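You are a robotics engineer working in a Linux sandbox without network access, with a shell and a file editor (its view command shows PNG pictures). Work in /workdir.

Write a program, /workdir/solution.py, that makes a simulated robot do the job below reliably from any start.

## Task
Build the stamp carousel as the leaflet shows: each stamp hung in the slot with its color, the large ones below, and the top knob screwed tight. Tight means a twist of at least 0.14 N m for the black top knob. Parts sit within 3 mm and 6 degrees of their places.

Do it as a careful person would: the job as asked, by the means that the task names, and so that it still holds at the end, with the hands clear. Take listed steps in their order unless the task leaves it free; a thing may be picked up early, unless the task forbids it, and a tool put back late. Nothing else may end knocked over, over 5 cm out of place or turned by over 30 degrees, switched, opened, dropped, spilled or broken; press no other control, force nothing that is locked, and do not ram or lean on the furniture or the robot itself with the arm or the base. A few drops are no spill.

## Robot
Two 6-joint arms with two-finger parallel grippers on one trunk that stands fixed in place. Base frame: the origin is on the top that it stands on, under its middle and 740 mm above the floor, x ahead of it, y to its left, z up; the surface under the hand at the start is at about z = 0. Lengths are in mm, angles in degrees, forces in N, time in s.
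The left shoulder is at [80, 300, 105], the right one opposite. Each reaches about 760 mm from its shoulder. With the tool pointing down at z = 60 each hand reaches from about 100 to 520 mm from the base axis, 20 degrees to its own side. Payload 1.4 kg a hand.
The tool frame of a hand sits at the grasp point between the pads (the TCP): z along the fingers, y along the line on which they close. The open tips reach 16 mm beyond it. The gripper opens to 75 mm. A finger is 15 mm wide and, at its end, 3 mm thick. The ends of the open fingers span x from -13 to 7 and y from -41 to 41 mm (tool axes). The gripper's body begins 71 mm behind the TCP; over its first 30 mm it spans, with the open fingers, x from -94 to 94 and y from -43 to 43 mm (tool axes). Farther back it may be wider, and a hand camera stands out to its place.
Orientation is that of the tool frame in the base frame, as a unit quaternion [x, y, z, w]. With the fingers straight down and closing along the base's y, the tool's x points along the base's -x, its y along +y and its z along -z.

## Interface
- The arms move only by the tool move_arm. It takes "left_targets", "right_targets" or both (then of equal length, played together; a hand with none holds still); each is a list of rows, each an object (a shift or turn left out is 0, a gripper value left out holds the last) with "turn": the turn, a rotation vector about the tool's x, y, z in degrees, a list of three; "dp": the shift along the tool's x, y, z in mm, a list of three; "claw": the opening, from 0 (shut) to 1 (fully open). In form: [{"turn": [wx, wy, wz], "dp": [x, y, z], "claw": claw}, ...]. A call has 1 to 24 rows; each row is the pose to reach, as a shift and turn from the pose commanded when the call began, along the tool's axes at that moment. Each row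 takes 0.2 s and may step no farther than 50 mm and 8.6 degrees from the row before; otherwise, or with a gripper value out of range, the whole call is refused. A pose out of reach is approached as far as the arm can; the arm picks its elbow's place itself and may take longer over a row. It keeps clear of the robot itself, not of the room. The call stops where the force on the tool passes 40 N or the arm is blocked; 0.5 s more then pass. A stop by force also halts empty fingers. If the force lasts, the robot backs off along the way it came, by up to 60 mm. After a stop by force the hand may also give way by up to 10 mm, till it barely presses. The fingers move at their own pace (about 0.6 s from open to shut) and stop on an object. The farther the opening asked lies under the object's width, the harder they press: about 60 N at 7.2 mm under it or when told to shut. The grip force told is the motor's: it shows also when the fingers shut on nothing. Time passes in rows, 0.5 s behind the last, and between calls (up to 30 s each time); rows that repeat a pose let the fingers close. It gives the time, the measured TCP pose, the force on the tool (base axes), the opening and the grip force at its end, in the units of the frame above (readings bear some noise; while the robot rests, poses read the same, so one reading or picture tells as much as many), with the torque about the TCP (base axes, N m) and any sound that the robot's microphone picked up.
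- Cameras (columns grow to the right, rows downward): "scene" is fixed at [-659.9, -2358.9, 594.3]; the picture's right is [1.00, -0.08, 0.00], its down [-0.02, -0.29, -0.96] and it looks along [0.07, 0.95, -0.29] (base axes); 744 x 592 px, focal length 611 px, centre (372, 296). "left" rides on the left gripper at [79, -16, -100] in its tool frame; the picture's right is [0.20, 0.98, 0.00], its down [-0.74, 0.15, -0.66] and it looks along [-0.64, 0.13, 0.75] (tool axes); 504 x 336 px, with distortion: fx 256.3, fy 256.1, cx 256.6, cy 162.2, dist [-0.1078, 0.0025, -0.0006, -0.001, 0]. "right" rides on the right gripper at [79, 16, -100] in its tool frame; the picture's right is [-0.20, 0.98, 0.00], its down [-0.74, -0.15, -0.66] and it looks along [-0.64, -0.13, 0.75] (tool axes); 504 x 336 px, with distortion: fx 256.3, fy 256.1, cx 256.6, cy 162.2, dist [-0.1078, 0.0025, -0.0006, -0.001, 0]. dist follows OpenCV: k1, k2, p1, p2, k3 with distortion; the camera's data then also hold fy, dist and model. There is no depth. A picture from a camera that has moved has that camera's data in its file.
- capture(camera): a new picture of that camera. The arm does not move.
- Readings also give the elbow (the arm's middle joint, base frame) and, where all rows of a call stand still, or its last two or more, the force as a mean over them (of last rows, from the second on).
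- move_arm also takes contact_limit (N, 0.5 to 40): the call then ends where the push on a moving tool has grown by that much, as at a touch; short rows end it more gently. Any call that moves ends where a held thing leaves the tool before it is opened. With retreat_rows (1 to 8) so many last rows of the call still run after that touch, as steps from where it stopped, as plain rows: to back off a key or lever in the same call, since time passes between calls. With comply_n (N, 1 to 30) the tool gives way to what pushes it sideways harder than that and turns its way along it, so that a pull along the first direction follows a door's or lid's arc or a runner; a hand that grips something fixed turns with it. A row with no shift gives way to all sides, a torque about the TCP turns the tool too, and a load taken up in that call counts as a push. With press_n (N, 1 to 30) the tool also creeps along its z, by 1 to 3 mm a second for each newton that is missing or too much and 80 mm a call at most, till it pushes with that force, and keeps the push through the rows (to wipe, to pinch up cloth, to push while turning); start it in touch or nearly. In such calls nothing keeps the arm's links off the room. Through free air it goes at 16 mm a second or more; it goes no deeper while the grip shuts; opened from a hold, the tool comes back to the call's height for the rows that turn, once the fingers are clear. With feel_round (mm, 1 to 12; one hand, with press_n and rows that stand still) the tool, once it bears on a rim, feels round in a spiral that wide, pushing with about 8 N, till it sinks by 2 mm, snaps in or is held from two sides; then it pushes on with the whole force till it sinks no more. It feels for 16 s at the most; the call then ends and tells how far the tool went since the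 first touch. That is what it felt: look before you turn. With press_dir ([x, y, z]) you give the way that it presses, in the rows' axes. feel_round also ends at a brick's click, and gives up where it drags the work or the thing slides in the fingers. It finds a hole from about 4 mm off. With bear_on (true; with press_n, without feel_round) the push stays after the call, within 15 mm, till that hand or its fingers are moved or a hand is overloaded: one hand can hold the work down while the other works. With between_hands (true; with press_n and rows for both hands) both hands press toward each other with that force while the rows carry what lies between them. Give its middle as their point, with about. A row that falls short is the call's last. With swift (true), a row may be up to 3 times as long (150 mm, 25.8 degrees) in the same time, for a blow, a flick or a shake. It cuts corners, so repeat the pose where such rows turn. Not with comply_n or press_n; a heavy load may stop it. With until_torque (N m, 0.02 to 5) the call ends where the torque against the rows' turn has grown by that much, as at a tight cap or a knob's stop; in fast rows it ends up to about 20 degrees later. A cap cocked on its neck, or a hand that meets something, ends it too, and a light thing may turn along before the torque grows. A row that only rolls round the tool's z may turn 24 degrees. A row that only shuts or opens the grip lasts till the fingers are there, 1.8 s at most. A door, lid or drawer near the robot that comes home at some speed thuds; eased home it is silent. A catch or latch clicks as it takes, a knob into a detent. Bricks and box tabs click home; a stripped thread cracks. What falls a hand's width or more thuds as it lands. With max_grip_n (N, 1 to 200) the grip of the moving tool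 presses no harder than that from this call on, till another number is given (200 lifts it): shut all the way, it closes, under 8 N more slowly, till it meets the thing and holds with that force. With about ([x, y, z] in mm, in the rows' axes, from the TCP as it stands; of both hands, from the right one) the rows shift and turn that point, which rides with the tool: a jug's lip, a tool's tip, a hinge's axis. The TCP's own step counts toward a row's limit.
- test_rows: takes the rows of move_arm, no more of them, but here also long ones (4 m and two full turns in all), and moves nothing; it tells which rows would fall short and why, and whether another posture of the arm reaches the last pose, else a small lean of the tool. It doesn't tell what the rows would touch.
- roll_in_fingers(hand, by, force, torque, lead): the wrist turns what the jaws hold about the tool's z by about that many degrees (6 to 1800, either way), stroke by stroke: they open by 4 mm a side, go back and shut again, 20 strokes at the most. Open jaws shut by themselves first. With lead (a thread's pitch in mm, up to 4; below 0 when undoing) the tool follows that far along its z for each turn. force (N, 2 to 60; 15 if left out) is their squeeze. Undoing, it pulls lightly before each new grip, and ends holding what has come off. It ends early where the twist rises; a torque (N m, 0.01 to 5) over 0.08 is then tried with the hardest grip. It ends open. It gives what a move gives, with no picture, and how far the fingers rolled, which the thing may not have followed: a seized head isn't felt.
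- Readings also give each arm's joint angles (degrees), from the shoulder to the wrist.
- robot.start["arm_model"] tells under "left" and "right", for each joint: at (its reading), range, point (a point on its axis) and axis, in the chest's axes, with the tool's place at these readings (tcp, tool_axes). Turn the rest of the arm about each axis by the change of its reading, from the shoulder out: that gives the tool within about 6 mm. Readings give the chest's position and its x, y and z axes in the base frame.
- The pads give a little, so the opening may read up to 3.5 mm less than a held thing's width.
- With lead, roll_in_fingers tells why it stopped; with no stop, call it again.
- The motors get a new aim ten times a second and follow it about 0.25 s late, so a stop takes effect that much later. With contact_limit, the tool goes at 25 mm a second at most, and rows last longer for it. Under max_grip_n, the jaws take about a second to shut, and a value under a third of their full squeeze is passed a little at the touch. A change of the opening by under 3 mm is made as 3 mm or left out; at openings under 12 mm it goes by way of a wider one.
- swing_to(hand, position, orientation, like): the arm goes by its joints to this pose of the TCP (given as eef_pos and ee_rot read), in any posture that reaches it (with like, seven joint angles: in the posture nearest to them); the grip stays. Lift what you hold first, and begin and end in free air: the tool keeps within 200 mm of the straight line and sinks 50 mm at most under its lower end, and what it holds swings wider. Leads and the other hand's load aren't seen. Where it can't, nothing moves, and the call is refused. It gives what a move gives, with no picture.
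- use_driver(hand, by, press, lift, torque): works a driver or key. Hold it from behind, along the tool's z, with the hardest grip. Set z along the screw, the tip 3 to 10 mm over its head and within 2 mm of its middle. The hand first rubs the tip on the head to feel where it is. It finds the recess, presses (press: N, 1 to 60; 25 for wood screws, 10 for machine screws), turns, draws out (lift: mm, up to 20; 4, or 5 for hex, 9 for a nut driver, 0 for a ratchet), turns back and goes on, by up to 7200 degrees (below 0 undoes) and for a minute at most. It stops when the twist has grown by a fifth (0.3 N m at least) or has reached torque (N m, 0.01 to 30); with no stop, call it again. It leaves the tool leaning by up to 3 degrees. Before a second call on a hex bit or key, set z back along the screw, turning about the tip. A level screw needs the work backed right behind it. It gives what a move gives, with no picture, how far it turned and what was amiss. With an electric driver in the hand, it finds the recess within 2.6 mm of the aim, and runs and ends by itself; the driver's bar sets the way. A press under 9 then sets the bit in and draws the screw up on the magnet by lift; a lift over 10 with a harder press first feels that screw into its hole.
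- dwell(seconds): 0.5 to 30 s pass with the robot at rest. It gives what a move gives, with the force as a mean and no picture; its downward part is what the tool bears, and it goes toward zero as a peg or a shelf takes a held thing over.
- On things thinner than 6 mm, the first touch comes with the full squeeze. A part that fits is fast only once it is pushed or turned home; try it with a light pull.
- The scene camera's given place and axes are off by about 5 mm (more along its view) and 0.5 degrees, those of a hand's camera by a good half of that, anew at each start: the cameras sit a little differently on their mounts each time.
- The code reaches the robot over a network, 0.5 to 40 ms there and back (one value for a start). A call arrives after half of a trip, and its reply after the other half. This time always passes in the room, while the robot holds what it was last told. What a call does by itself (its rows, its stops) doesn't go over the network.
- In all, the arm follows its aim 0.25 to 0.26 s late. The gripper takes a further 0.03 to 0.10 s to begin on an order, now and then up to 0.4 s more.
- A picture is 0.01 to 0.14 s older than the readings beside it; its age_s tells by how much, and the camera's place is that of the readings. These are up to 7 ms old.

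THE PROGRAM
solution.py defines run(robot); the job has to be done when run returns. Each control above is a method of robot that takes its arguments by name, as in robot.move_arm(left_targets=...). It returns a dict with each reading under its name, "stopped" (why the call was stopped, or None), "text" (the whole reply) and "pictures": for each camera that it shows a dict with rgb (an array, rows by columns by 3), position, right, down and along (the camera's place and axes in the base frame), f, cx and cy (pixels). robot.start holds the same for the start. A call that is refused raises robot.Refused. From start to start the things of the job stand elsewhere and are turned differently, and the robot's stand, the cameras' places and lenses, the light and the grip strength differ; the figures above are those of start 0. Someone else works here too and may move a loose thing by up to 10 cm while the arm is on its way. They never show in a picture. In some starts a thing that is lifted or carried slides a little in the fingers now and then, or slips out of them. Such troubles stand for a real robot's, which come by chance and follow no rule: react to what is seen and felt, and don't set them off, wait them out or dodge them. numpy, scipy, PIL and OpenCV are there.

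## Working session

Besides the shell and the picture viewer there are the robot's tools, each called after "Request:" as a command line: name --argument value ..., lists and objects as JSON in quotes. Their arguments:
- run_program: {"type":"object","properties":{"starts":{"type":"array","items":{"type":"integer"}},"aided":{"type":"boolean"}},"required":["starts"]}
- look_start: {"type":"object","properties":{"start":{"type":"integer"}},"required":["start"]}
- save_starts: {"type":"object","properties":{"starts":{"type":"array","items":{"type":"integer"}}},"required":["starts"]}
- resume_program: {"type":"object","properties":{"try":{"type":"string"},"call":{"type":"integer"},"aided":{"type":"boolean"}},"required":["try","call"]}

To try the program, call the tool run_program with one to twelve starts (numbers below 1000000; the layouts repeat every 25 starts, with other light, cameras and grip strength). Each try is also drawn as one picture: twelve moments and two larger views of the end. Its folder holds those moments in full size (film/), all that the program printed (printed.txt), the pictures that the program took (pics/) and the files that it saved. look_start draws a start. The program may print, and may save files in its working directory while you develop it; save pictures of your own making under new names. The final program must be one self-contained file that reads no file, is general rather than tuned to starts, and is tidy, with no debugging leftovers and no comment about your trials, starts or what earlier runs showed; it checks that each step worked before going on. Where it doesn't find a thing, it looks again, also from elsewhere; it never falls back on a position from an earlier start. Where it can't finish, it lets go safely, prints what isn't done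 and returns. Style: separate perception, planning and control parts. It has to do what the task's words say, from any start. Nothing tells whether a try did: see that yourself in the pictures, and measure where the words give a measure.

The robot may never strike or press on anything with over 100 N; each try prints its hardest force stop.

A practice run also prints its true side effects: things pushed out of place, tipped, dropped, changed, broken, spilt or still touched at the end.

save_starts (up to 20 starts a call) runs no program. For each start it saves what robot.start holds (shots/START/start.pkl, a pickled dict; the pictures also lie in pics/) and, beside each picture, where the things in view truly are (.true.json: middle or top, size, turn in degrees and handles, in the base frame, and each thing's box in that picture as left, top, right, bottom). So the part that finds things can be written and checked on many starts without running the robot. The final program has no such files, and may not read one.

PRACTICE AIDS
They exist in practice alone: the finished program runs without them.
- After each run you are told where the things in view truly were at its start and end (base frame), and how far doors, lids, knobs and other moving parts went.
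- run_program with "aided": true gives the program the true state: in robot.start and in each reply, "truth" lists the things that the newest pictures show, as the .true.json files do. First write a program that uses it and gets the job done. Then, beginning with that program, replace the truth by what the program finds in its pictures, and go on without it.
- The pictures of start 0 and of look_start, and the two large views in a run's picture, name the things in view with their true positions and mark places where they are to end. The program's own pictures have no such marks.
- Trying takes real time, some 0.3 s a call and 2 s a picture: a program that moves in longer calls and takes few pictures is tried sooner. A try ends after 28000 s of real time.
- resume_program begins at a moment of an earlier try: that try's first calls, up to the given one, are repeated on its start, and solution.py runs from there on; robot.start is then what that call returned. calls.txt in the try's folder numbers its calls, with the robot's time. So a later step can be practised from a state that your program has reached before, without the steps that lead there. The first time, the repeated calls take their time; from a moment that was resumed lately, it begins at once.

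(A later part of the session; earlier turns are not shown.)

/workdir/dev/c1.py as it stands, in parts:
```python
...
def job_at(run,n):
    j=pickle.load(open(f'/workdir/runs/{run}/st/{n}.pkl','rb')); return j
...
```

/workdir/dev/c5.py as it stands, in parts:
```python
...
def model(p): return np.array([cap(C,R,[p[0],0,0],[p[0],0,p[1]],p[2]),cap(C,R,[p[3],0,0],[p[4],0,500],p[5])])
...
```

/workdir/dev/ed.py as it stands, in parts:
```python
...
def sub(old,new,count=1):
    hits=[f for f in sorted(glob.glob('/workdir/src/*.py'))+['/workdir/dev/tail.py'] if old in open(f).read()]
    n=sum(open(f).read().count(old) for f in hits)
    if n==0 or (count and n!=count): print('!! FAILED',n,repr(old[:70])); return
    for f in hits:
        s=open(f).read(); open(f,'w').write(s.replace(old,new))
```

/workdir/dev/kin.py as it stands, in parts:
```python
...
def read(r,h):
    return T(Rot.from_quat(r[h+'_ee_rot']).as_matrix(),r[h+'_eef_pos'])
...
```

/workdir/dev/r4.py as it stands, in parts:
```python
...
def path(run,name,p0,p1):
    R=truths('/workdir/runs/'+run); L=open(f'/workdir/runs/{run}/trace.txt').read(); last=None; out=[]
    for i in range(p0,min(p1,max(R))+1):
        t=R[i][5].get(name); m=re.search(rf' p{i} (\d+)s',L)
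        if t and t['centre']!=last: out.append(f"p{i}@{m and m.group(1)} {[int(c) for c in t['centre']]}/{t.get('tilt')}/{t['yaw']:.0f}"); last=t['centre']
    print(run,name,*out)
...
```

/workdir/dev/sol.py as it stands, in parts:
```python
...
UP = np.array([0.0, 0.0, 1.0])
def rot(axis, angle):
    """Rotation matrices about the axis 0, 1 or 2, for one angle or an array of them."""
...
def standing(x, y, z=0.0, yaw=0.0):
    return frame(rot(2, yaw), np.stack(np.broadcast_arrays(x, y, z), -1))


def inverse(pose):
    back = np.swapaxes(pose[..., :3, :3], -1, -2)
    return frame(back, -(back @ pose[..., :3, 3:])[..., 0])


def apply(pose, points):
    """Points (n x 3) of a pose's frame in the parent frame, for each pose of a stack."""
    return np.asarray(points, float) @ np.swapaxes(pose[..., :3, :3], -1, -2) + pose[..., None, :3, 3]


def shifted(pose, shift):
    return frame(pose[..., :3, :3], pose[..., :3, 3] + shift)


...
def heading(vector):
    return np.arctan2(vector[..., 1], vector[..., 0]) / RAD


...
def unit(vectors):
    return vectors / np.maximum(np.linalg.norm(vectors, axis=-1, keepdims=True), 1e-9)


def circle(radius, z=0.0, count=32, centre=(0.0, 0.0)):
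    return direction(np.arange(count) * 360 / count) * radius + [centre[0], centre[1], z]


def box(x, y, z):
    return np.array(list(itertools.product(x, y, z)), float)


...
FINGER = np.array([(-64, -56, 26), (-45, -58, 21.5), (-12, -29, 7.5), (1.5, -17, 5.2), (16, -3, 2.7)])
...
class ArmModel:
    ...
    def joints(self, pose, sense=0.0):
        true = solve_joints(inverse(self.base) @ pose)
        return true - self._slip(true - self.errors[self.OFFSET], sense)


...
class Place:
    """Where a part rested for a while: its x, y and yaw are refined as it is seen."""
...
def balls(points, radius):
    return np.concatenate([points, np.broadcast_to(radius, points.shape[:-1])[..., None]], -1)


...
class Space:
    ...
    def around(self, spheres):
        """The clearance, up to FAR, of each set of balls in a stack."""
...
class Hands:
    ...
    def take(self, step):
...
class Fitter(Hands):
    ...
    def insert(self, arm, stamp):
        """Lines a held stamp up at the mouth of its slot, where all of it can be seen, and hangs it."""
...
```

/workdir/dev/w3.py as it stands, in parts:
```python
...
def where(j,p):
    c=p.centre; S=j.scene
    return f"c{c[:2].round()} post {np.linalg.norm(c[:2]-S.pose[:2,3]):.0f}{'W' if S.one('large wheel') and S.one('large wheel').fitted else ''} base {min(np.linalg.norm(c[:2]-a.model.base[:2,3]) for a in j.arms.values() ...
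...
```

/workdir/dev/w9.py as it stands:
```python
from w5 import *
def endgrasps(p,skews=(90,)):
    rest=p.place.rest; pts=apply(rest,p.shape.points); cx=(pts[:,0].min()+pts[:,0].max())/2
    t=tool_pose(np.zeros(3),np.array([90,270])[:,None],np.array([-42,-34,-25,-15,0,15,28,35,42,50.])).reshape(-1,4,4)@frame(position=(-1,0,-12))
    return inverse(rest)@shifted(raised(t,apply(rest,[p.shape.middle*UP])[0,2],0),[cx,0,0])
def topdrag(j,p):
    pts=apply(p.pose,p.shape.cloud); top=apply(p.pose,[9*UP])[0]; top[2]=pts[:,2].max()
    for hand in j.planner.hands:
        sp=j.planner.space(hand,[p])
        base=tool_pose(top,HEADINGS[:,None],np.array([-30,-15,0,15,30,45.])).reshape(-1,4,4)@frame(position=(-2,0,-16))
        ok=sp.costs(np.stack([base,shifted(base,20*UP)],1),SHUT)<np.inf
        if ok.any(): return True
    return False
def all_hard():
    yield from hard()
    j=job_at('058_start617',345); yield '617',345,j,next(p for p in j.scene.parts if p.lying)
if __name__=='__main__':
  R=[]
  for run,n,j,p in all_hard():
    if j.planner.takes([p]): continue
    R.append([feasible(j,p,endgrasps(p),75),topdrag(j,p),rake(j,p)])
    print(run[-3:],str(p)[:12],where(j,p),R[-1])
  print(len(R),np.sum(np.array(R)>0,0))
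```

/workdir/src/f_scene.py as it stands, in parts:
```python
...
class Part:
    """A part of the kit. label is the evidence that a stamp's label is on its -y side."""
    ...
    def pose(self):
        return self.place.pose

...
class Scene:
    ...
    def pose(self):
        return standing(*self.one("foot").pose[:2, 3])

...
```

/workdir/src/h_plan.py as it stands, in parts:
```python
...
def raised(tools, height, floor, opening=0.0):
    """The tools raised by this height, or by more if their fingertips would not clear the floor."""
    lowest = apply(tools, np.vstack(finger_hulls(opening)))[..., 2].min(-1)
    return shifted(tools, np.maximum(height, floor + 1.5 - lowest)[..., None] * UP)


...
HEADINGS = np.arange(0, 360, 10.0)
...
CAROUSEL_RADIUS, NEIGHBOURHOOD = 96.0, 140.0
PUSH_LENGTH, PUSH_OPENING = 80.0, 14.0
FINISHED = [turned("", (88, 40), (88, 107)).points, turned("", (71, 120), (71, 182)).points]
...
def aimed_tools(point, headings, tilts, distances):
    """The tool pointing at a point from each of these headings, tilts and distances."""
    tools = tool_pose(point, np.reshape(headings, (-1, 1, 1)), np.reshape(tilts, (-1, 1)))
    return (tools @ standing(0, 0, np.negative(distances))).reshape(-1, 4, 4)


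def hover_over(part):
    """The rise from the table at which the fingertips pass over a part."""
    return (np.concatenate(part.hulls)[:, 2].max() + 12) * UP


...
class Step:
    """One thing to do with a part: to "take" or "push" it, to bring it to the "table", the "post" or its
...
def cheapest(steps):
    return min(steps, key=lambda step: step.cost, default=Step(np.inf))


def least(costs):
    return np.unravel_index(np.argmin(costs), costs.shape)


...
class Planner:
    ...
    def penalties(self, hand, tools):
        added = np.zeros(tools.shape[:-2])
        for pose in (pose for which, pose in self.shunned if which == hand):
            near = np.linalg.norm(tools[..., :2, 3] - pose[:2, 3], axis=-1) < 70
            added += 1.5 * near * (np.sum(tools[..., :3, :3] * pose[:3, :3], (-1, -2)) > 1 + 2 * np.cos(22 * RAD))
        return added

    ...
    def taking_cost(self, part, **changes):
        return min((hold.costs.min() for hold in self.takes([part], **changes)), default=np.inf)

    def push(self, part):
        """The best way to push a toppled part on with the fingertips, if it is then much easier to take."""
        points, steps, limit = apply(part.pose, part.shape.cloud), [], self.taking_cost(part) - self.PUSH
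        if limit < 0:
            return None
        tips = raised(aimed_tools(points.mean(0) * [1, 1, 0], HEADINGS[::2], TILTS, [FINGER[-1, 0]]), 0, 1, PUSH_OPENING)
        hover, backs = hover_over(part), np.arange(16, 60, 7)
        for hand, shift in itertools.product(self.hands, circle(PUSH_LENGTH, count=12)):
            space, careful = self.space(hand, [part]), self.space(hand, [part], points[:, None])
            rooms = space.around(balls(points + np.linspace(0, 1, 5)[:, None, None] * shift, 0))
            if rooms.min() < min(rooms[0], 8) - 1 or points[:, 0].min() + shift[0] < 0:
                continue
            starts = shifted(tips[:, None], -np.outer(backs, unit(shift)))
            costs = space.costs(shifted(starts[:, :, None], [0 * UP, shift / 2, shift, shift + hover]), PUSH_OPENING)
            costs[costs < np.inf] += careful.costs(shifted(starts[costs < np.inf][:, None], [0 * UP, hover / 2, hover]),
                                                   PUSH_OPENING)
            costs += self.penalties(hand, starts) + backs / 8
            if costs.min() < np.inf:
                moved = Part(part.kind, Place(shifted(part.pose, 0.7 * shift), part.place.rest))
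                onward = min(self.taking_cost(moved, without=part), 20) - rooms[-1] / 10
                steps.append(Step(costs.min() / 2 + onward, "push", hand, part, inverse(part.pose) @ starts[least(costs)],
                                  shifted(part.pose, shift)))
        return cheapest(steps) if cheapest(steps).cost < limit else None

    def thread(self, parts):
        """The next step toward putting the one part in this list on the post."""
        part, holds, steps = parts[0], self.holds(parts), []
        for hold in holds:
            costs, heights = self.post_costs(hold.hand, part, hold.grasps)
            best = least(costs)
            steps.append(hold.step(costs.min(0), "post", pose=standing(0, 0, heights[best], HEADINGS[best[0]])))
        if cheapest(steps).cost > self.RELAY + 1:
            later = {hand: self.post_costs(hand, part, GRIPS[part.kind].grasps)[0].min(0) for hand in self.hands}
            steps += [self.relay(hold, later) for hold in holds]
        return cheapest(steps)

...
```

```bash
cd /workdir/runs; for s in 632 635 636 641; do echo "== $s"; grep -E "DROP|PUSH|push from|TROUBLE|STOP|refind|SEARCH|TAKE.*cost [1-9][0-9]\.|TABLE" 062_start$s/trace.txt | cut -c1-150 | head -28; done
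```

```text
== 632
[105 p30 231s] TABLE left small wheel cost 4.5 tilt 12 way 0 ang 0.0 [425.  234.7   0. ]
[123 p34 261s] TABLE left large teal stamp cost 4.5 tilt 39 way 0 ang 0.0 [200.  714.6   0. ]
[140 p37 291s]   TROUBLE the fingers did not get round the large wheel
[221 p55 440s] DROP large blue stamp [130.7 395.9  77.2]
[222 p55 441s]   TROUBLE dropped
[222 p55 441s] SEARCH large blue stamp
[229 p58 451s]   refind large blue stamp (220, 0.7) True [-19.6 -40.9] -75 label 0.0 lean 88 89
[239 p60 479s] DROP small green stamp [188.5 330.8  76. ]
[240 p60 480s]   TROUBLE dropped
[249 p62 495s] TABLE left collar cost 4.5 tilt 1 way 0 ang 0.0 [170.  549.6   0. ]
[263 p65 523s]   TROUBLE the small black stamp faces another way
[272 p67 539s] TABLE left small black stamp cost 4.5 tilt 12 way 0 ang 0.0 [260.  669.6   0. ]
[281 p69 554s]   TROUBLE no hand can do the next step
[293 p71 584s] DROP large pink stamp [352.4 301.8  80.6]
[294 p71 585s]   TROUBLE dropped
[294 p71 585s] SEARCH large pink stamp
[303 p74 607s]   refind large pink stamp (220, 0.7) True [42.2 49.6] 74 label 0.0 lean 88 89
[303 p74 607s] TAKE left large pink stamp cost 16.7 tilt 89 way 0 ang 0.0 [394.6 351.4  10.1]
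[313 p76 636s] TABLE left large pink stamp cost 10.9 tilt 81 way 0 ang 0.0 [242.3  81.   10.1]
[332 p80 675s] TABLE left large pink stamp cost 4.9 tilt 54 way 0 ang 0.0 [410.  114.6   0. ]
[496 p119 994s]   TROUBLE no hand can do the next step
[546 p129 1088s] SEARCH small green stamp
[552 p132 1095s]   refind small green stamp (220, 0.7) True [ 48.6 -24.1] 128 label 0.0 lean 88 88
[552 p132 1095s] TAKE left small green stamp cost 17.8 tilt 131 way 0 ang 0.0 [237.1 306.7   8.3]
[562 p134 1125s] TABLE left small green stamp cost 13.8 tilt 134 way 0 ang 0.0 [409.4 191.6   8.3]
[580 p138 1163s] TABLE left small green stamp cost 5.2 tilt 58 way 0 ang 0.0 [140.  639.5   0. ]
[642 p152 1283s] DROP small red stamp [242.6 535.3 165. ]
[643 p152 1284s]   TROUBLE dropped
== 635
[126 p37 265s] TABLE left large yellow stamp cost 4.5 tilt 34 way 0 ang 0.0 [200.  601.1   0. ]
[134 p39 279s]   refind large red stamp (125, 0.7) True [0.6 3.8] 0 label 0.0 lean 0 0
[227 p60 461s] DROP large teal stamp [207.7 192.9  83.6]
[228 p60 462s]   TROUBLE dropped
[228 p60 462s] SEARCH large teal stamp
[235 p63 470s]   refind small red stamp (125, 0.7) False [0. 0.] 0 label 13.2 lean 0 88
[235 p63 470s]   refind large teal stamp (220, 0.7) True [ 12.4 -23. ] 44 label 0.0 lean 0 0
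[237 p64 482s]   refind small wheel (125, 0.7) True [ 3.2 -4.1] 0 label 0.0 lean 0 0
[237 p64 482s]   refind small red stamp (125, 0.7) False [0. 0.] 0 label 13.2 lean 0 88
[237 p64 482s]   refind small blue stamp (125, 0.7) True [ 2.5 -9.6] 172 label 1.6 lean 0 0
[338 p85 695s] DROP large orange stamp [ 48.6 457.9  79.8]
[339 p85 696s]   TROUBLE dropped
[339 p85 696s] SEARCH large orange stamp
[347 p88 710s]   refind large orange stamp (220, 0.7) True [-22.4  57.1] -163 label 0.0 lean 100 101
[347 p88 710s] TAKE left large orange stamp cost 12.1 tilt 115 way 0 ang 0.0 [ 26.2 514.9  20.7]
[357 p90 743s] TABLE left large orange stamp cost 12.0 tilt 115 way 0 ang 0.0 [200.8 -93.3  20.7]
[379 p94 798s] TABLE right large orange stamp cost 6.6 tilt 63 way 0 ang 0.0 [ 455.  -178.9    0. ]
[443 p108 920s] DROP large purple stamp [147.  386.9  76.3]
[444 p108 921s]   TROUBLE dropped
[444 p108 921s] SEARCH large purple stamp
[451 p111 930s]   refind large purple stamp (220, 0.7) True [ -8.5 -23. ] -0 label 0.0 lean 88 89
[461 p113 958s] TABLE left knob cost 4.5 tilt 26 way 0 ang 0.0 [140.  -43.8   0. ]
[471 p115 975s] PUSH left large purple stamp cost 23.7 tilt -118 way 0 ang 0.0 [138.2 283.9  10.1]
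[471 p115 975s]   push from [138.2 363.9  10.1] lean 88.5 by [ -0. -80.] axis [-0.4 -0.9] tool z [-0.4 -0.3 -0.9]
[477 p115 994s]    STOP stopped in row 16 (left hand): the force on the tool passed its limit at 40 N (the readings are from after the stop); the comm
[479 p115 996s]   TROUBLE stopped in row 16 (left hand): the force on the tool passed its limit at 40 N (the readings are from after the stop); the co
[479 p115 996s] SEARCH large purple stamp
[486 p118 1006s]   refind small red stamp (125, 0.7) False [0. 0.] 0 label 13.2 lean 0 88
== 636
[146 p45 311s] TABLE right small green stamp cost 4.5 tilt 13 way 0 ang 0.0 [ 215.  -473.7    0. ]
[164 p49 345s] TABLE right collar cost 4.6 tilt 25 way 0 ang 0.0 [ 290.  -443.7    0. ]
[211 p58 434s]    STOP stopped in row 6 (right hand): the held thing left the tool; the commanded pose is now the measured one
[214 p58 437s]   TROUBLE stopped in row 6 (right hand): the held thing left the tool; the commanded pose is now the measured one
[214 p58 437s] SEARCH large red stamp
[225 p61 464s]   refind large red stamp (220, 0.7) True [ 44.  -21.8] 8 label 0.0 lean 100 101
[225 p61 464s] TAKE right large red stamp cost 12.2 tilt 62 way 5 ang 0.0 [249.   46.5  20.7]
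[238 p63 511s] TABLE right large red stamp cost 5.0 tilt 62 way 0 ang 0.0 [140.   96.4   0. ]
[307 p78 647s] DROP large teal stamp [ 233.4 -220.5   83. ]
[308 p78 648s]   TROUBLE dropped
[308 p78 648s] SEARCH large teal stamp
[316 p81 661s]   refind large teal stamp (220, 0.7) False [0. 0.] 0 label 14.3 lean 0 89
[326 p84 689s]   refind large teal stamp (220, 0.7) True [ 50.3 -61.8] 115 label 0.0 lean 88 89
[326 p84 689s] TAKE right large teal stamp cost 17.8 tilt 129 way 0 ang 0.0 [ 283.7 -282.3   10.1]
[338 p86 730s] TABLE right large teal stamp cost 10.4 tilt 129 way 0 ang 0.0 [317.3 138.   10.1]
[354 p89 768s]   refind large teal stamp (125, 0.66) False [0. 0.] 0 label 0.0 lean 88 89
[354 p89 768s]   TROUBLE the large teal stamp is not where it was
[354 p89 768s] SEARCH large teal stamp
[363 p92 789s]   refind large teal stamp (220, 0.7) False [0. 0.] 0 label 0.0 lean 88 89
[376 p95 826s]   refind large teal stamp (220, 0.7) True [ 2.6 -0.8] 1 label 0.0 lean 88 89
[387 p97 854s] TABLE left large teal stamp cost 5.2 tilt 59 way 0 ang 0.0 [140.  -38.4   0. ]
[429 p106 936s] DROP large pink stamp [  56.2 -144.    75.4]
[430 p106 937s]   TROUBLE dropped
[430 p106 937s] SEARCH large pink stamp
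[439 p109 956s]   refind large pink stamp (220, 0.7) True [83.7 62.8] 143 label 0.0 lean 88 89
[439 p109 956s] TAKE left large pink stamp cost 10.2 tilt -60 way 0 ang 0.0 [139.8 -81.2  10.1]
[450 p111 1000s] TABLE left large pink stamp cost 9.1 tilt -60 way 0 ang 0.0 [305.  156.8   0. ]
[512 p125 1116s]   refind small yellow stamp (125, 0.7) True [-6.7  0.5] 1 label 3.3 lean 0 0
== 641
[129 p37 281s] TABLE right small orange stamp cost 4.5 tilt 14 way 0 ang 0.0 [185.  -72.2   0. ]
[234 p59 495s] DROP large purple stamp [469.4  44.9  84.5]
[235 p59 496s]   TROUBLE dropped
[235 p59 496s] SEARCH large purple stamp
[243 p62 511s]   refind large purple stamp (220, 0.7) True [ 49.9 -59.8] -88 label 0.0 lean 88 89
[255 p64 541s] TABLE right small green stamp cost 4.5 tilt 26 way 0 ang 0.0 [185.  122.7   0. ]
[275 p68 580s] TABLE right short sleeve cost 4.5 tilt 46 way 0 ang 0.0 [140.   47.6   0. ]
[284 p70 597s] PUSH right large purple stamp cost 23.9 tilt -54 way 0 ang 0.0 [519.3  63.8  10.1]
[284 p70 597s]   push from [519.3 -16.2  10.1] lean 88.5 by [ 0. 80.] axis [ 0.2 -1. ] tool z [ 0.4  0.4 -0.8]
[291 p70 620s] SEARCH large purple stamp
[299 p73 638s]   refind large purple stamp (220, 0.7) True [4.2 3.6] 4 label 0.0 lean 88 89
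[299 p73 638s] PUSH left large purple stamp cost 25.6 tilt 134 way 0 ang 0.0 [523.6 -36.6  10.1]
[299 p73 638s]   push from [523.6  43.4  10.1] lean 88.5 by [  0. -80.] axis [ 0.2 -1. ] tool z [ 0.4 -0.6 -0.7]
[305 p73 663s] SEARCH large purple stamp
[315 p76 683s]   refind large purple stamp (220, 0.7) True [ -0.7 -22.9] -0 label 0.0 lean 88 89
[324 p78 708s] TABLE right small wheel cost 4.6 tilt 46 way 0 ang 0.0 [305.  272.6   0. ]
[333 p80 723s] PUSH right large purple stamp cost 24.7 tilt -38 way 0 ang 0.0 [522.5  45.   10.1]
[333 p80 723s]   push from [522.5 -35.   10.1] lean 88.5 by [ 0. 80.] axis [ 0.2 -1. ] tool z [ 0.6  0.2 -0.8]
[341 p80 748s] SEARCH large purple stamp
[351 p83 768s]   refind large purple stamp (220, 0.7) True [-33.6  -6.6] 49 label 0.0 lean 88 89
[351 p83 768s] PUSH right large purple stamp cost 7.6 tilt 95 way 0 ang 0.0 [448.9 -54.8  10.1]
[351 p83 768s]   push from [488.9  14.5  10.1] lean 88.5 by [-40.  -69.3] axis [ 0.9 -0.5] tool z [ 0.3  0.6 -0.8]
[362 p83 804s] SEARCH large purple stamp
[371 p86 824s]   refind large purple stamp (220, 0.7) True [-0.3  4.2] -1 label 0.0 lean 88 89
[371 p86 824s] TAKE right large purple stamp cost 16.8 tilt -90 way 0 ang 0.0 [460.5 -29.9  10.1]
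[382 p88 861s] TABLE right large purple stamp cost 10.5 tilt -90 way 0 ang 0.0 [ 332.3 -113.8   10.1]
[401 p92 902s] TABLE right large purple stamp cost 6.1 tilt 58 way 0 ang 0.0 [ 275.  -117.4    0. ]
[525 p120 1146s] DROP large yellow stamp [142.7 196.   76.1]
```

```bash
cd /workdir/runs; for s in 637 639; do echo "== $s"; grep -E "DROP|PUSH|push from|TROUBLE|STOP|refind|TAKE.*cost [1-9][0-9]\." 062_start$s/trace.txt | cut -c1-140 | head -44; done; echo; grep -h -A12 "PUSH" 062_start63[0134]/trace.txt 062_start638/trace.txt | grep -E "PUSH|push from|refind|TROUBLE" | cut -c1-140
```

```text
== 637
[230 p56 484s] DROP large yellow stamp [324.  268.8  86.3]
[231 p56 485s]   TROUBLE dropped
[239 p59 497s]   refind large yellow stamp (220, 0.7) True [-6.6 29.5] 14 label 0.0 lean 88 89
[248 p60 525s]    STOP stopped in row 5 (left hand): the held thing left the tool; the commanded pose is now the measured one
[251 p60 527s]   TROUBLE stopped in row 5 (left hand): the held thing left the tool; the commanded pose is now the measured one
[258 p63 537s]   refind large yellow stamp (220, 0.7) False [0. 0.] 0 label 0.0 lean 88 89
[268 p66 563s]   refind small orange stamp (125, 0.7) False [0. 0.] 0 label 1.8 lean 0 0
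[268 p66 563s]   refind large yellow stamp (220, 0.7) True [1.9 7.2] -1 label 0.0 lean 88 89
[403 p94 845s]    STOP stopped in row 6 (left hand): the held thing left the tool; the commanded pose is now the measured one
[406 p94 848s]   TROUBLE stopped in row 6 (left hand): the held thing left the tool; the commanded pose is now the measured one
[415 p97 865s]   refind large red stamp (220, 0.7) True [93.  79.4] 48 label 0.0 lean 100 101
[474 p110 990s] DROP large purple stamp [195.2 358.1  76.4]
[475 p110 990s]   TROUBLE dropped
[484 p113 1010s]   refind large purple stamp (220, 0.7) True [73.  19.6] -156 label 0.0 lean 100 101
[484 p113 1010s] TAKE left large purple stamp cost 12.2 tilt 100 way 0 ang 0.0 [268.2 377.7  20.7]
[664 p153 1366s] DROP small black stamp [228.  158.5 168.5]
[665 p153 1367s]   TROUBLE dropped
[673 p156 1382s]   refind small orange stamp (125, 0.7) False [0. 0.] 0 label 1.9 lean 0 29
[673 p156 1382s]   refind small black stamp (220, 0.7) True [-81.1 -69.7] -69 label 0.0 lean 88 88
[673 p156 1382s] TAKE left small black stamp cost 10.9 tilt -88 way 0 ang 0.0 [146.9  88.8   8.3]
[677 p157 1413s]   refind small orange stamp (125, 0.7) False [0. 0.] 0 label 1.9 lean 0 29
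[739 p170 1543s]   refind small orange stamp (125, 0.7) True [-77.4  38.2] 180 label 0.0 lean 0 29
[767 p177 1595s] DROP small orange stamp [137.8 161.   79.2]
[768 p177 1596s]   TROUBLE dropped
[777 p180 1613s]   refind small yellow stamp (125, 0.7) True [45.5 10.9] 136 label 0.0 lean 88 0
[777 p180 1613s]   refind small orange stamp (220, 0.7) True [73.3 -9.9] 17 label 0.0 lean 88 29
[777 p180 1613s] TAKE left small yellow stamp cost 19.1 tilt -73 way 0 ang 0.0 [167.8 200.1   8.3]
[782 p181 1636s]   refind small orange stamp (125, 0.7) False [0. 0.] 0 label 0.0 lean 88 29
[790 p182 1650s]   TROUBLE the hand would come too near the robot's body
[790 p182 1650s] TAKE left small yellow stamp cost 20.7 tilt -73 way 0 ang 0.0 [168.  200.2   8.3]
[794 p183 1666s]   refind small orange stamp (125, 0.7) False [0. 0.] 0 label 0.0 lean 88 29
[801 p184 1678s]   TROUBLE the hand would come too near the robot's body
[801 p184 1678s] TAKE left small yellow stamp cost 22.5 tilt -75 way 0 ang 0.0 [167.9 200.4   8.3]
[805 p185 1692s]   refind small orange stamp (125, 0.7) False [0. 0.] 0 label 0.0 lean 88 29
[812 p186 1705s]   TROUBLE the hand would come too near the robot's body
[812 p186 1705s] TAKE left small yellow stamp cost 24.0 tilt -75 way 0 ang 0.0 [167.6 200.3   8.3]
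[821 p188 1721s]   TROUBLE the hand would come too near the robot's body
[821 p188 1721s] TAKE left small yellow stamp cost 26.7 tilt -75 way 0 ang 0.0 [167.6 200.3   8.3]
[825 p189 1738s]   refind small orange stamp (125, 0.7) False [0. 0.] 0 label 0.0 lean 88 29
[833 p190 1751s]   TROUBLE the hand would come too near the robot's body
[833 p190 1751s] TAKE left small yellow stamp cost 29.1 tilt -73 way 2 ang 0.0 [167.6 200.2   8.3]
[837 p191 1767s]   refind small orange stamp (125, 0.7) False [0. 0.] 0 label 0.0 lean 88 29
[856 p195 1807s]   refind small yellow stamp (125, 0.66) True [-6.8 -2. ] -6 label 0.0 lean 88 0
[857 p195 1809s]   TROUBLE the small yellow stamp is not where it was
== 639
[248 p64 527s] DROP large teal stamp [206.8  18.2  83.1]
[249 p64 528s]   TROUBLE dropped
[261 p67 555s]   refind large teal stamp (220, 0.7) True [-12.7  47.8] 1 label 0.0 lean 100 101
[261 p67 555s] TAKE left large teal stamp cost 13.4 tilt -84 way 0 ang 0.0 [194.1  66.   20.7]
[481 p115 1041s]   TROUBLE the hand would come too near the robot's body
[493 p117 1063s]   TROUBLE the hand would come too near the robot's body
[503 p119 1082s] DROP large green stamp [185.7 353.   23.7]
[504 p119 1083s]   TROUBLE dropped
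[511 p122 1091s]   refind large green stamp (220, 0.7) True [-23.8  27.2] 169 label 0.0 lean 88 89
[682 p158 1430s] DROP small black stamp [ 122.9 -196.7   76.8]
[683 p158 1431s]   TROUBLE dropped
[692 p161 1449s]   refind small black stamp (220, 0.7) True [ 59.2 -76.6] -137 label 0.0 lean 88 88
[696 p162 1462s]   TROUBLE the small green stamp faces another way
[711 p166 1489s]   TROUBLE the small green stamp faces another way
[724 p169 1515s]   TROUBLE the small green stamp faces another way
[749 p174 1562s] TAKE right small black stamp cost 21.9 tilt -92 way 0 ang 0.0 [ 181.3 -273.4    8.3]
[761 p176 1592s]   TROUBLE the hand would come too near the robot's body
[761 p176 1592s] TAKE right small black stamp cost 23.4 tilt -92 way 0 ang 0.0 [ 181.3 -273.5    8.3]
[773 p178 1620s]   TROUBLE the hand would come too near the robot's body
[773 p178 1620s] TAKE right small black stamp cost 23.8 tilt -96 way 0 ang 0.0 [ 181.2 -273.6    8.3]
[785 p180 1649s]   TROUBLE the hand would come too near the robot's body
[785 p180 1649s] TAKE right small black stamp cost 25.3 tilt -96 way 0 ang 0.0 [ 181.2 -273.7    8.3]
[799 p182 1679s]   TROUBLE the hand would come too near the robot's body
[799 p182 1679s] TAKE right small black stamp cost 26.2 tilt -92 way 2 ang 0.0 [ 181.1 -273.7    8.3]
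[811 p184 1708s]   TROUBLE the hand would come too near the robot's body
[822 p186 1732s] DROP small green stamp [240.4  68.  162.8]
[823 p186 1733s]   TROUBLE dropped
[833 p189 1757s]   refind small green stamp (220, 0.7) False [0. 0.] 0 label 1.4 lean 0 88
[845 p192 1787s]   refind small green stamp (220, 0.7) True [-56.  112.8] -9 label 0.0 lean 88 88
[845 p192 1787s] TAKE left small green stamp cost 11.4 tilt -88 way 0 ang 0.0 [184.5 180.8   8.3]
[964 p219 2037s] TAKE right small black stamp cost 23.5 tilt -130 way 4 ang 0.0 [ 181.  -273.8    8.3]
[970 p220 2056s]   TROUBLE the hand would come too near the robot's body
[970 p220 2056s] TAKE right small black stamp cost 25.0 tilt -130 way 4 ang 0.0 [ 181.  -273.8    8.3]
[976 p221 2068s]   TROUBLE the hand would come too near the robot's body
[976 p221 2068s] TAKE right small black stamp cost 27.4 tilt -127 way 4 ang 0.0 [ 181.1 -273.9    8.3]
[982 p222 2082s]   TROUBLE the hand would come too near the robot's body
[982 p222 2082s] TAKE right small black stamp cost 27.9 tilt -96 way 0 ang 0.0 [ 181.1 -274.     8.3]
[995 p224 2113s]   TROUBLE the hand would come too near the robot's body
[995 p224 2113s] TAKE right small black stamp cost 28.6 tilt -92 way 2 ang 0.0 [ 181.2 -274.3    8.3]
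[1007 p226 2145s]   TROUBLE the hand would come too near the robot's body
[1007 p226 2145s] TAKE right small black stamp cost 28.9 tilt -127 way 4 ang 0.0 [ 181.1 -274.3    8.3]
[1013 p227 2161s]   TROUBLE the hand would come too near the robot's body
[1013 p227 2161s] TAKE right small black stamp cost 30.6 tilt -96 way 0 ang 0.0 [ 181.1 -274.4    8.3]
[1027 p229 2199s]   TROUBLE the hand would come too near the robot's body

[777 p184 1567s] PUSH right small yellow stamp cost 5.3 tilt 129 way 0 ang 0.0 [ 191.6 -118.     8.3]
[777 p184 1567s]   push from [ 271.6 -118.     8.3] lean 88.5 by [-80.   0.] axis [0.9 0.4] tool z [-0.1  0.7 -0.7]
[793 p187 1604s]   refind small yellow stamp (220, 0.7) True [ 6.5 14.4] -11 label 0.0 lean 88 88
[793 p187 1604s] PUSH right small yellow stamp cost 0.1 tilt 126 way 0 ang 0.0 [152.8 -63.6   8.3]
[793 p187 1604s]   push from [ 222.1 -103.6    8.3] lean 88.5 by [-69.3  40. ] axis [1.  0.2] tool z [ 0.1  0.6 -0.8]
[808 p190 1649s]   refind small yellow stamp (220, 0.7) True [12.  13.5] -12 label 0.0 lean 88 88
[819 p191 1690s]   TROUBLE the fingers missed the small yellow stamp
```

```bash
cd /workdir/runs; grep -E "DROP|PUSH|push from|TROUBLE|STOP|refind|SEARCH|TAKE.*cost [1-9][0-9]\." 062_start637/trace.txt | cut -c1-140 | tail -n +52 | head -20; grep "SURVEY" 062_start637/trace.txt | cut -c1-900; echo; grep -E "purple" 062_start635/trace.txt | tail -8 | cut -c1-140;  grep -E "small black" 062_start636/trace.txt | tail -6| cut -c1-140;  grep -E "large yellow|no hand" 062_start641/trace.txt | tail -7| cut -c1-140; grep -E "no hand" 062_start63[2567]/trace.txt
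```

```text
[869 p196 1838s]   TROUBLE the fingers missed the small yellow stamp
[876 p197 1856s]   refind small yellow stamp (125, 0.66) True [ 74.8 -32.9] 3 label 0.0 lean 88 0
[876 p197 1856s]   TROUBLE the small yellow stamp is not where it was
[918 p206 1939s]   TROUBLE no hand can do the next step
[1102 p232 2313s]    STOP stopped in row 4 (left hand): the torque grew by the amount asked; the commanded pose is now the measured one
[1120 p233 2330s]    STOP stopped in row 3 (left hand): the torque grew by the amount asked; the commanded pose is now the measured one
[1165 p237 2410s]    STOP stopped in row 4 (left hand): the torque grew by the amount asked; the commanded pose is now the measured one
[1183 p238 2427s]    STOP stopped in row 3 (left hand): the torque grew by the amount asked; the commanded pose is now the measured one
[1201 p239 2445s]    STOP stopped in row 3 (left hand): the torque grew by the amount asked; the commanded pose is now the measured one
[1228 p241 2483s]    STOP stopped in row 3 (left hand): the torque grew by the amount asked; the commanded pose is now the measured one
[88 p29 183s] SURVEY large wheel[342. 385.]-4/0.0 small wheel[ 405. -105.]-9/0.0 foot[323. 142.]1/0.0 knob[431. 209.]1/0.0 collar[213. 479.]-1/0.0 long sleeve[489. 157.]2/0.0 small green stamp[204.  79.]29/0.9 short sleeve[287. 239.]-0/0.0 large purple stamp[151. 318.]-9/2.7 large red stamp[222. 227.]-107/0.5 large teal stamp[126. 529.]34/1.9 small red stamp[197.   8.]119/1.2 large blue stamp[106. 467.]-5/0.8 large orange stamp[443.  40.]-58/3.1 small orange stamp[201. 152.]-104/0.5 large yellow stamp[138.  33.]-21/1.6 large green stamp[198. 422.]-92/0.1 small black stamp[ 252. -111.]138/0.5 small yellow stamp[123. 190.]75/0.8 large pink stamp[254. 566.]17/2.7 small blue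 stamp[  87. -149.]73/0.7 []

[444 p108 921s] SEARCH large purple stamp
[451 p111 930s]   refind large purple stamp (220, 0.7) True [ -8.5 -23. ] -0 label 0.0 lean 88 89
[471 p115 975s] PUSH left large purple stamp cost 23.7 tilt -118 way 0 ang 0.0 [138.2 283.9  10.1]
[479 p115 996s] SEARCH large purple stamp
[486 p118 1006s]   refind large purple stamp (220, 0.7) False [0. 0.] 0 label 0.0 lean 88 89
[497 p121 1039s]   refind large purple stamp (220, 0.7) False [0. 0.] 0 label 0.0 lean 88 89
[500 p122 1054s]   refind large purple stamp (240, 0.66) False [0. 0.] 0 label 0.0 lean 88 89
[502 p123 1061s]   refind large purple stamp (240, 0.66) True [-7.2 12.6] -2 label 0.0 lean 88 89
[635 p153 1350s] READ_LABEL small black stamp
[858 p205 1811s] TAKE right small black stamp cost 0.2 tilt 25 way 0 ang 0.0 [ 154.2 -393.5    0. ]
[874 p208 1843s] DROP small black stamp [ 142.3 -383.6   76.2]
[875 p208 1844s] SEARCH small black stamp
[882 p211 1853s]   refind small black stamp (220, 0.7) False [0. 0.] 0 label 7.5 lean 0 95
[891 p214 1877s]   refind small black stamp (220, 0.7) True [-13.1  26. ] -157 label 0.0 lean 94 95
[616 p154 1369s] round 34 ['left', 'right'] [('large wheel', array([328.3,  42.5])), ('small wheel', array([304.1, 272.6])), ('foot', array(
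[616 p154 1369s]   refind large yellow stamp (500, 0.66) True [445.3 -67.3] -169 label 0.0 lean 100 102
[616 p154 1369s]   TROUBLE no hand can do the next step
[650 p162 1455s]   TROUBLE no hand can do the next step
[795 p194 1739s]   refind large yellow stamp (125, 0.7) False [0. 0.] 0 label 0.0 lean 100 101
[795 p194 1739s]   refind large yellow stamp (125, 0.7) False [0. 0.] 0 label 0.0 lean 100 101
[801 p195 1772s]   refind large yellow stamp (125, 0.7) False [0. 0.] 0 label 0.0 lean 100 101
062_start632/trace.txt:[281 p69 554s]   TROUBLE no hand can do the next step
062_start632/trace.txt:[496 p119 994s]   TROUBLE no hand can do the next step
062_start635/trace.txt:[542 p132 1145s]   TROUBLE no hand can do the next step
062_start635/trace.txt:[542 p132 1145s]   TROUBLE no hand can do the next step
062_start636/trace.txt:[914 p219 1928s]   TROUBLE no hand can do the next step
062_start636/trace.txt:[935 p224 1966s]   TROUBLE no hand can do the next step
062_start637/trace.txt:[857 p195 1809s]   TROUBLE no hand can do the next step
062_start637/trace.txt:[918 p206 1939s]   TROUBLE no hand can do the next step
```

```bash
cd /workdir/dev; cat > /tmp/e1.py <<'EOF'
import sys,re; sys.path.insert(0,'/workdir/dev')
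from ed import sub
s=open('/workdir/src/h_plan.py').read()
a=s.index('    def push(self, part):'); b=s.index('    def thread(self, parts):')
s=s[:a]+'''    def push_start(self, hand, part, shift):
        """The cost of pushing a part by this shift, and the pose at which the fingertips come down behind it."""
        points, hover, backs = apply(part.pose, part.shape.cloud), hover_over(part), np.arange(16, 60, 7)
        tips = aimed_tools(points.mean(0) * [1, 1, 0], HEADINGS[::2], PUSH_TILTS, [FINGER[-1, 0]])
        tips = raised((tips[:, None] @ standing(0, 0, 0, HEADINGS[::3])).reshape(-1, 4, 4), 0, 1, PUSH_OPENING)
        space, careful = self.space(hand, [part]), self.space(hand, [part], points[:, None])
        starts = shifted(tips[space.costs(tips[:, None], PUSH_OPENING) < np.inf, None], -np.outer(backs, unit(shift)))
        costs = careful.costs(shifted(starts[:, :, None], [0 * UP, hover / 2, hover]), PUSH_OPENING)
        costs[costs < np.inf] += space.costs(shifted(starts[costs < np.inf, None], [shift / 2, shift, shift + hover]), PUSH_OPENING)
        costs += self.penalties(hand, starts) + backs / 8
        return (costs.min(), starts[least(costs)]) if costs.size else (np.inf, None)

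    def push(self, part):
        """The best way to push a toppled part on with the fingertips, if it is then much easier to take."""
        points, steps, limit = apply(part.pose, part.shape.cloud), [], self.taking_cost(part) - self.PUSH
        if limit < 0:
            return None
        for hand, shift in itertools.product(self.hands, circle(PUSH_LENGTH, count=12)):
            rooms = self.space(hand, [part]).around(balls(points + np.linspace(0, 1, 5)[:, None, None] * shift, 0))
            if rooms.min() < min(rooms[0], 8) - 1 or points[:, 0].min() + shift[0] < 0:
                continue
            cost, start = self.push_start(hand, part, shift)
            if cost < np.inf:
                moved = Part(part.kind, Place(shifted(part.pose, 0.7 * shift), part.place.rest))
                onward = min(self.taking_cost(moved, without=part), 20) - rooms[-1] / 10
                steps.append(Step(cost / 2 + onward, "push", hand, part, inverse(part.pose) @ start, shifted(part.pose, shift)))
        self.steps = steps
        return cheapest(steps) if cheapest(steps).cost < limit else None

'''+s[b:]
open('/workdir/src/h_plan.py','w').write(s)
sub('PUSH_LENGTH, PUSH_OPENING = 80.0, 14.0','PUSH_LENGTH, PUSH_OPENING, PUSH_TILTS = 80.0, 14.0, (10, 22, 34, 44, 54, 62)')
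EOF
python3 /tmp/e1.py; mv EXP EXP.stress; cd ..; ./mk.sh dev; cd dev; cat > w11.py <<'EOF'
from w9 import *
def last(run,n,name):
    j=job_at(run,n); return run,n,j,next(p for p in j.scene.parts if str(p)==name)
def real_cases():
    yield last('058_start617',345,'large red stamp')
    yield last('062_start632',281,'large blue stamp')
    yield last('062_start635',471,'large purple stamp')
    yield last('062_start635',542,'large purple stamp')
    yield last('062_start636',914,'small black stamp')
    yield last('062_start639',749,'small black stamp')
    yield last('062_start639',1027,'small black stamp')
if __name__=='__main__':
  for run,n,j,p in real_cases():
    t0=time.time(); j.planner.steps=[]; st=j.planner.push(p)
    print(run[-3:],str(p)[:12],where(j,p),p.pose[:2,3].round(),f'now {j.planner.taking_cost(p):.1f} {time.time()-t0:.1f}s')
    for st in sorted(j.planner.steps,key=lambda s:s.cost):
        t=p.pose@st.grasp; print('     ',st.hand,f'{st.cost:.1f}',(st.pose-p.pose)[:2,3].round(),t[:3,2].round(1),j.arms[st.hand].model.joints(t).round())
EOF
timeout 570 python3 w11.py
```

```text
617 large red st c[105. 385.] post 499W base 94 mast 399 leaf 439 [154. 368.] now inf 3.0s
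      left 1.3 [40. 69.] [-0.7  0.2 -0.7] [  9.  11. 139.  70. -21. -38.]
      left 3.3 [ 0. 80.] [-0.5  0.4 -0.7] [ -3.   6. 139.  72. -26. -61.]
      left 8.8 [ 40. -69.] [-0.5 -0.2 -0.8] [ 43.  13. 130.  68. -14. -10.]
      left 21.8 [-40.  69.] [-0.5 -0.2 -0.8] [ 12.  14. 130.  69.   3.  24.]
      left 22.9 [ -0. -80.] [-0.5 -0.2 -0.8] [ 34.  15. 128.  69. -10.  43.]
      left 24.3 [-40. -69.] [-0.4 -0.4 -0.8] [ 41.  21. 120.  73.  -2.  32.]
      left 24.5 [-69.  40.] [-0.6  0.  -0.8] [ 10.  19. 124.  70.  -7.   9.]
      left 24.8 [-69. -40.] [-0.2 -0.3 -0.9] [ 40.   9. 125.  66.   6.  42.]
632 large blue s c[110. 303.] post 251W base 50 mast 323 leaf 421 [111. 355.] now inf 0.8s
635 large purple c[116. 317.] post 286W base 69 mast 338 leaf 427 [138. 364.] now inf 1.1s
      left 23.3 [ -0. -80.] [-0.6  0.  -0.8] [ 29.  14. 129.  71. -18.  -8.]
      left 24.0 [ 0. 80.] [-0.6  0.  -0.8] [  3.  10. 135.  72.  -4. -29.]
635 large purple c[108. 275.] post 267W base 64 mast 295 leaf 435 [131. 321.] now inf 1.0s
636 small black  c[ 104. -320.] post 278W base 46 mast 336 leaf 440 [ 130. -358.] now inf 0.9s
      right 25.6 [ 0. 80.] [-0.6  0.  -0.8] [-29.   9. 135.  66.  16.   8.]
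      right 26.0 [ -0. -80.] [-0.5  0.4 -0.7] [-15.  11. 139.  71. -17. -39.]
639 small black  c[ 140. -294.] post 380W base 76 mast 326 leaf 400 [ 181. -273.] now 11.0 1.0s
      right 2.0 [ 0. 80.] [-0.4  0.1 -0.9] [  2. -10. 142.  66. -11. -69.]
      right 2.3 [40. 69.] [-0.1 -0.4 -0.9] [ 15. -25. 150.  62.  17.  27.]
      left 4.1 [ 0. 80.] [-0.4 -0.7 -0.6] [-70.  60.  50.  28.  38.   2.]
639 small black  c[ 140. -295.] post 381W base 76 mast 326 leaf 400 [ 181. -274.] now 13.2 1.4s
      right 1.0 [80.  0.] [-0.1 -0.7 -0.7] [ 50.   9. 140.  68.  18.  37.]
      right 1.7 [40. 69.] [-0.5  0.2 -0.8] [ -2.   0. 139.  71. -12. -75.]
      right 2.4 [ 0. 80.] [-0.5  0.2 -0.8] [ -1.   3. 135.  71. -13. -74.]
      left 4.7 [ 0. 80.] [-0.4 -0.8 -0.5] [-68.  63.  52.  15.  44. -31.]
```

```bash
cd /workdir/dev; cat > /tmp/e1.py <<'EOF'
import sys,re; sys.path.insert(0,'/workdir/dev')
from ed import sub
s=open('/workdir/src/h_plan.py').read()
a=s.index('    def push_start(self, hand, part, shift):'); b=s.index('    def thread(self, parts):')
s=s[:a]+'''    def push_start(self, hand, part, shift):
        """The cost of pushing a part by this shift, and the pose at which the fingertips come down behind it."""
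        points, hover, turn = apply(part.pose, part.shape.cloud), hover_over(part), rot(2, heading(shift))
        middle, places = points.mean(0) * [1, 1, 0], box(np.arange(-58, 0, 7), (-13, 0, 13), [0])
        tips = aimed_tools(middle, HEADINGS[::2], PUSH_TILTS, [FINGER[-1, 0]])[:, None] @ standing(0, 0, 0, HEADINGS[::3])
        tips = raised(tips.reshape(-1, 4, 4), 0, 1, PUSH_OPENING)
        ahead, aside = np.moveaxis((points - middle) @ turn - places[:, None], -1, 0)[:2]
        misses = np.where((ahead > 0) & (abs(aside) < 6), ahead, np.inf).min(1)
        starts = shifted(tips[:, None], places @ turn.T)
        costs = self.penalties(hand, starts) + misses / 8 + abs(places[:, 1]) / 3
        for space, way in ((self.space(hand, [part]), [shift / 2]), (self.space(hand, [part]), [shift, shift + hover]),
                           (self.space(hand, [part], points[:, None]), [0 * UP, hover / 2, hover])):
            costs[costs < np.inf] += space.costs(shifted(starts[costs < np.inf, None], way), PUSH_OPENING) * 0.67
        return costs.min(), starts[least(costs)]

    def push(self, part):
        """The best way to push a toppled part on with the fingertips, if it is then much easier to take."""
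        points, steps, limit = apply(part.pose, part.shape.cloud), [], self.taking_cost(part) - self.PUSH
        if limit < 0:
            return None
        for hand, shift in itertools.product(self.hands, circle(PUSH_LENGTH, count=12)):
            rooms = self.space(hand, [part]).around(balls(points + np.linspace(0, 1, 5)[:, None, None] * shift, 0))
            if rooms.min() < min(rooms[0], 8) - 1 or points[:, 0].min() + shift[0] < 0:
                continue
            cost, start = self.push_start(hand, part, shift)
            if cost < np.inf:
                moved = [Part(part.kind, Place(shifted(part.pose, share * shift), part.place.rest)) for share in (0.7, 1.4)]
                onward = min(self.taking_cost(moved[0], without=part), self.taking_cost(moved[1], without=part) + 8, 20) - rooms[-1] / 10
                steps.append(Step(cost / 2 + onward, "push", hand, part, inverse(part.pose) @ start, shifted(part.pose, shift)))
        self.steps = steps
        return cheapest(steps) if cheapest(steps).cost < limit else None

'''+s[b:]
open('/workdir/src/h_plan.py','w').write(s)
EOF
python3 /tmp/e1.py; cd ..; ./mk.sh dev; cd dev; sed -i 's/t\[:3,2\].round(1),j.arms/t[:3,2].round(1),apply(t,[16*UP])[0].round(),j.arms/; s/key=lambda s:s.cost):/key=lambda s:s.cost)[:4]:/' w11.py; timeout 570 python3 w11.py
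```

```text
617 large red st c[105. 385.] post 499W base 94 mast 399 leaf 439 [154. 368.] now inf 13.8s
      left 0.6 [40. 69.] [-0.7  0.2 -0.7] [110. 345.  10.] [  9.  11. 139.  70. -21. -38.]
      left 1.6 [ 0. 80.] [-0.5  0.4 -0.7] [128. 340.   9.] [ -3.   6. 139.  72. -26. -61.]
      left 2.7 [80.  0.] [-0.1 -0.4 -0.9] [126. 390.   6.] [ 51.  -6. 138.  66.   9.  63.]
      left 3.4 [ 69. -40.] [-0.4 -0.1 -0.9] [115. 399.   6.] [ 53.  -1. 136.  63. -13. -28.]
632 large blue s c[110. 303.] post 251W base 50 mast 323 leaf 421 [111. 355.] now inf 9.4s
      left 13.4 [ 0. 80.] [-0.4  0.4 -0.8] [123. 277.   8.] [-21.   4. 138.  69.  -8. -46.]
      left 19.6 [ -0. -80.] [-0.3  0.5 -0.8] [123. 330.   8.] [-19.  -4. 145.  64. -19. -26.]
      left 27.0 [-40.  69.] [-0.4  0.4 -0.8] [151. 285.   8.] [-17.   9. 133.  69. -11. -43.]
635 large purple c[116. 317.] post 286W base 69 mast 338 leaf 427 [138. 364.] now inf 8.6s
      left 0.4 [69. 40.] [-0.5  0.4 -0.7] [125. 339.   9.] [ -2.   9. 137.  76. -27. -63.]
      left 1.9 [40. 69.] [-0.5  0.4 -0.7] [126. 338.   9.] [ -2.   9. 136.  76. -27. -63.]
      left 9.8 [ 40. -69.] [-0.3 -0.5 -0.8] [120. 378.   4.] [ 55.  17. 129.  72.   0.  -6.]
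      left 10.8 [ 0. 80.] [-0.6  0.  -0.8] [127. 296.   7.] [  5.  10. 135.  72.  -5. -28.]
635 large purple c[108. 275.] post 267W base 64 mast 295 leaf 435 [131. 321.] now inf 9.3s
      left 10.9 [40. 69.] [-0.6  0.  -0.8] [123. 277.   4.] [ -6.  12. 135.  70.   1.  -7.]
      left 15.4 [ -0. -80.] [-0.5 -0.2 -0.8] [132. 341.   4.] [ 23.  15. 131.  71.  -4.   0.]
      left 24.4 [-40. -69.] [-0.5 -0.2 -0.8] [156. 335.   8.] [ 10.  13. 128.  75.   3.  50.]
      left 24.6 [ 0. 80.] [-0.6  0.  -0.8] [132. 281.   7.] [  1.  11. 134.  72.  -3. -31.]
636 small black  c[ 104. -320.] post 278W base 46 mast 336 leaf 440 [ 130. -358.] now inf 8.9s
      right 0.9 [ 69. -40.] [-0.5 -0.2 -0.8] [ 117. -319.    8.] [ -5.   2. 141.  69.  13.  42.]
      right 3.3 [ 40. -69.] [-0.6  0.  -0.8] [ 123. -323.    7.] [-13.   8. 138.  68.   7.  22.]
      right 12.4 [ -0. -80.] [-0.5  0.4 -0.7] [ 112. -288.   10.] [-15.  11. 139.  71. -17. -39.]
      right 24.0 [ 0. 80.] [-0.6  0.  -0.8] [ 125. -383.    7.] [-28.  12. 132.  67.  15.   9.]
639 small black  c[ 140. -294.] post 380W base 76 mast 326 leaf 400 [ 181. -273.] now 11.0 5.9s
      right 0.3 [40. 69.] [-0.6  0.  -0.8] [ 138. -313.    8.] [ 10.  -1. 140.  72.  -8. -82.]
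      left 1.0 [69. 40.] [-0.1 -0.7 -0.7] [ 139. -281.   11.] [-73.  45.  75.  19.  18. -42.]
      right 1.0 [ 0. 80.] [-0.4  0.1 -0.9] [ 153. -310.    6.] [  2. -10. 142.  66. -11. -69.]
      left 1.4 [40. 69.] [-0.1 -0.7 -0.7] [ 141. -283.   11.] [-73.  46.  74.  19.  18. -42.]
639 small black  c[ 140. -295.] post 381W base 76 mast 326 leaf 400 [ 181. -274.] now 13.2 9.6s
      right -0.8 [80.  0.] [-0.1 -0.7 -0.7] [ 123. -288.   10.] [ 50.   9. 140.  68.  18.  37.]
      right -0.1 [40. 69.] [-0.5  0.2 -0.8] [ 138. -314.    8.] [ -2.   0. 139.  71. -12. -75.]
      right 0.9 [69. 40.] [-0.4 -0.1 -0.9] [ 152. -304.    6.] [ -7. -10. 142.  66.   8.  64.]
      left 1.1 [69. 40.] [-0.1 -0.7 -0.7] [ 139. -282.   11.] [-73.  45.  75.  19.  18. -42.]
```

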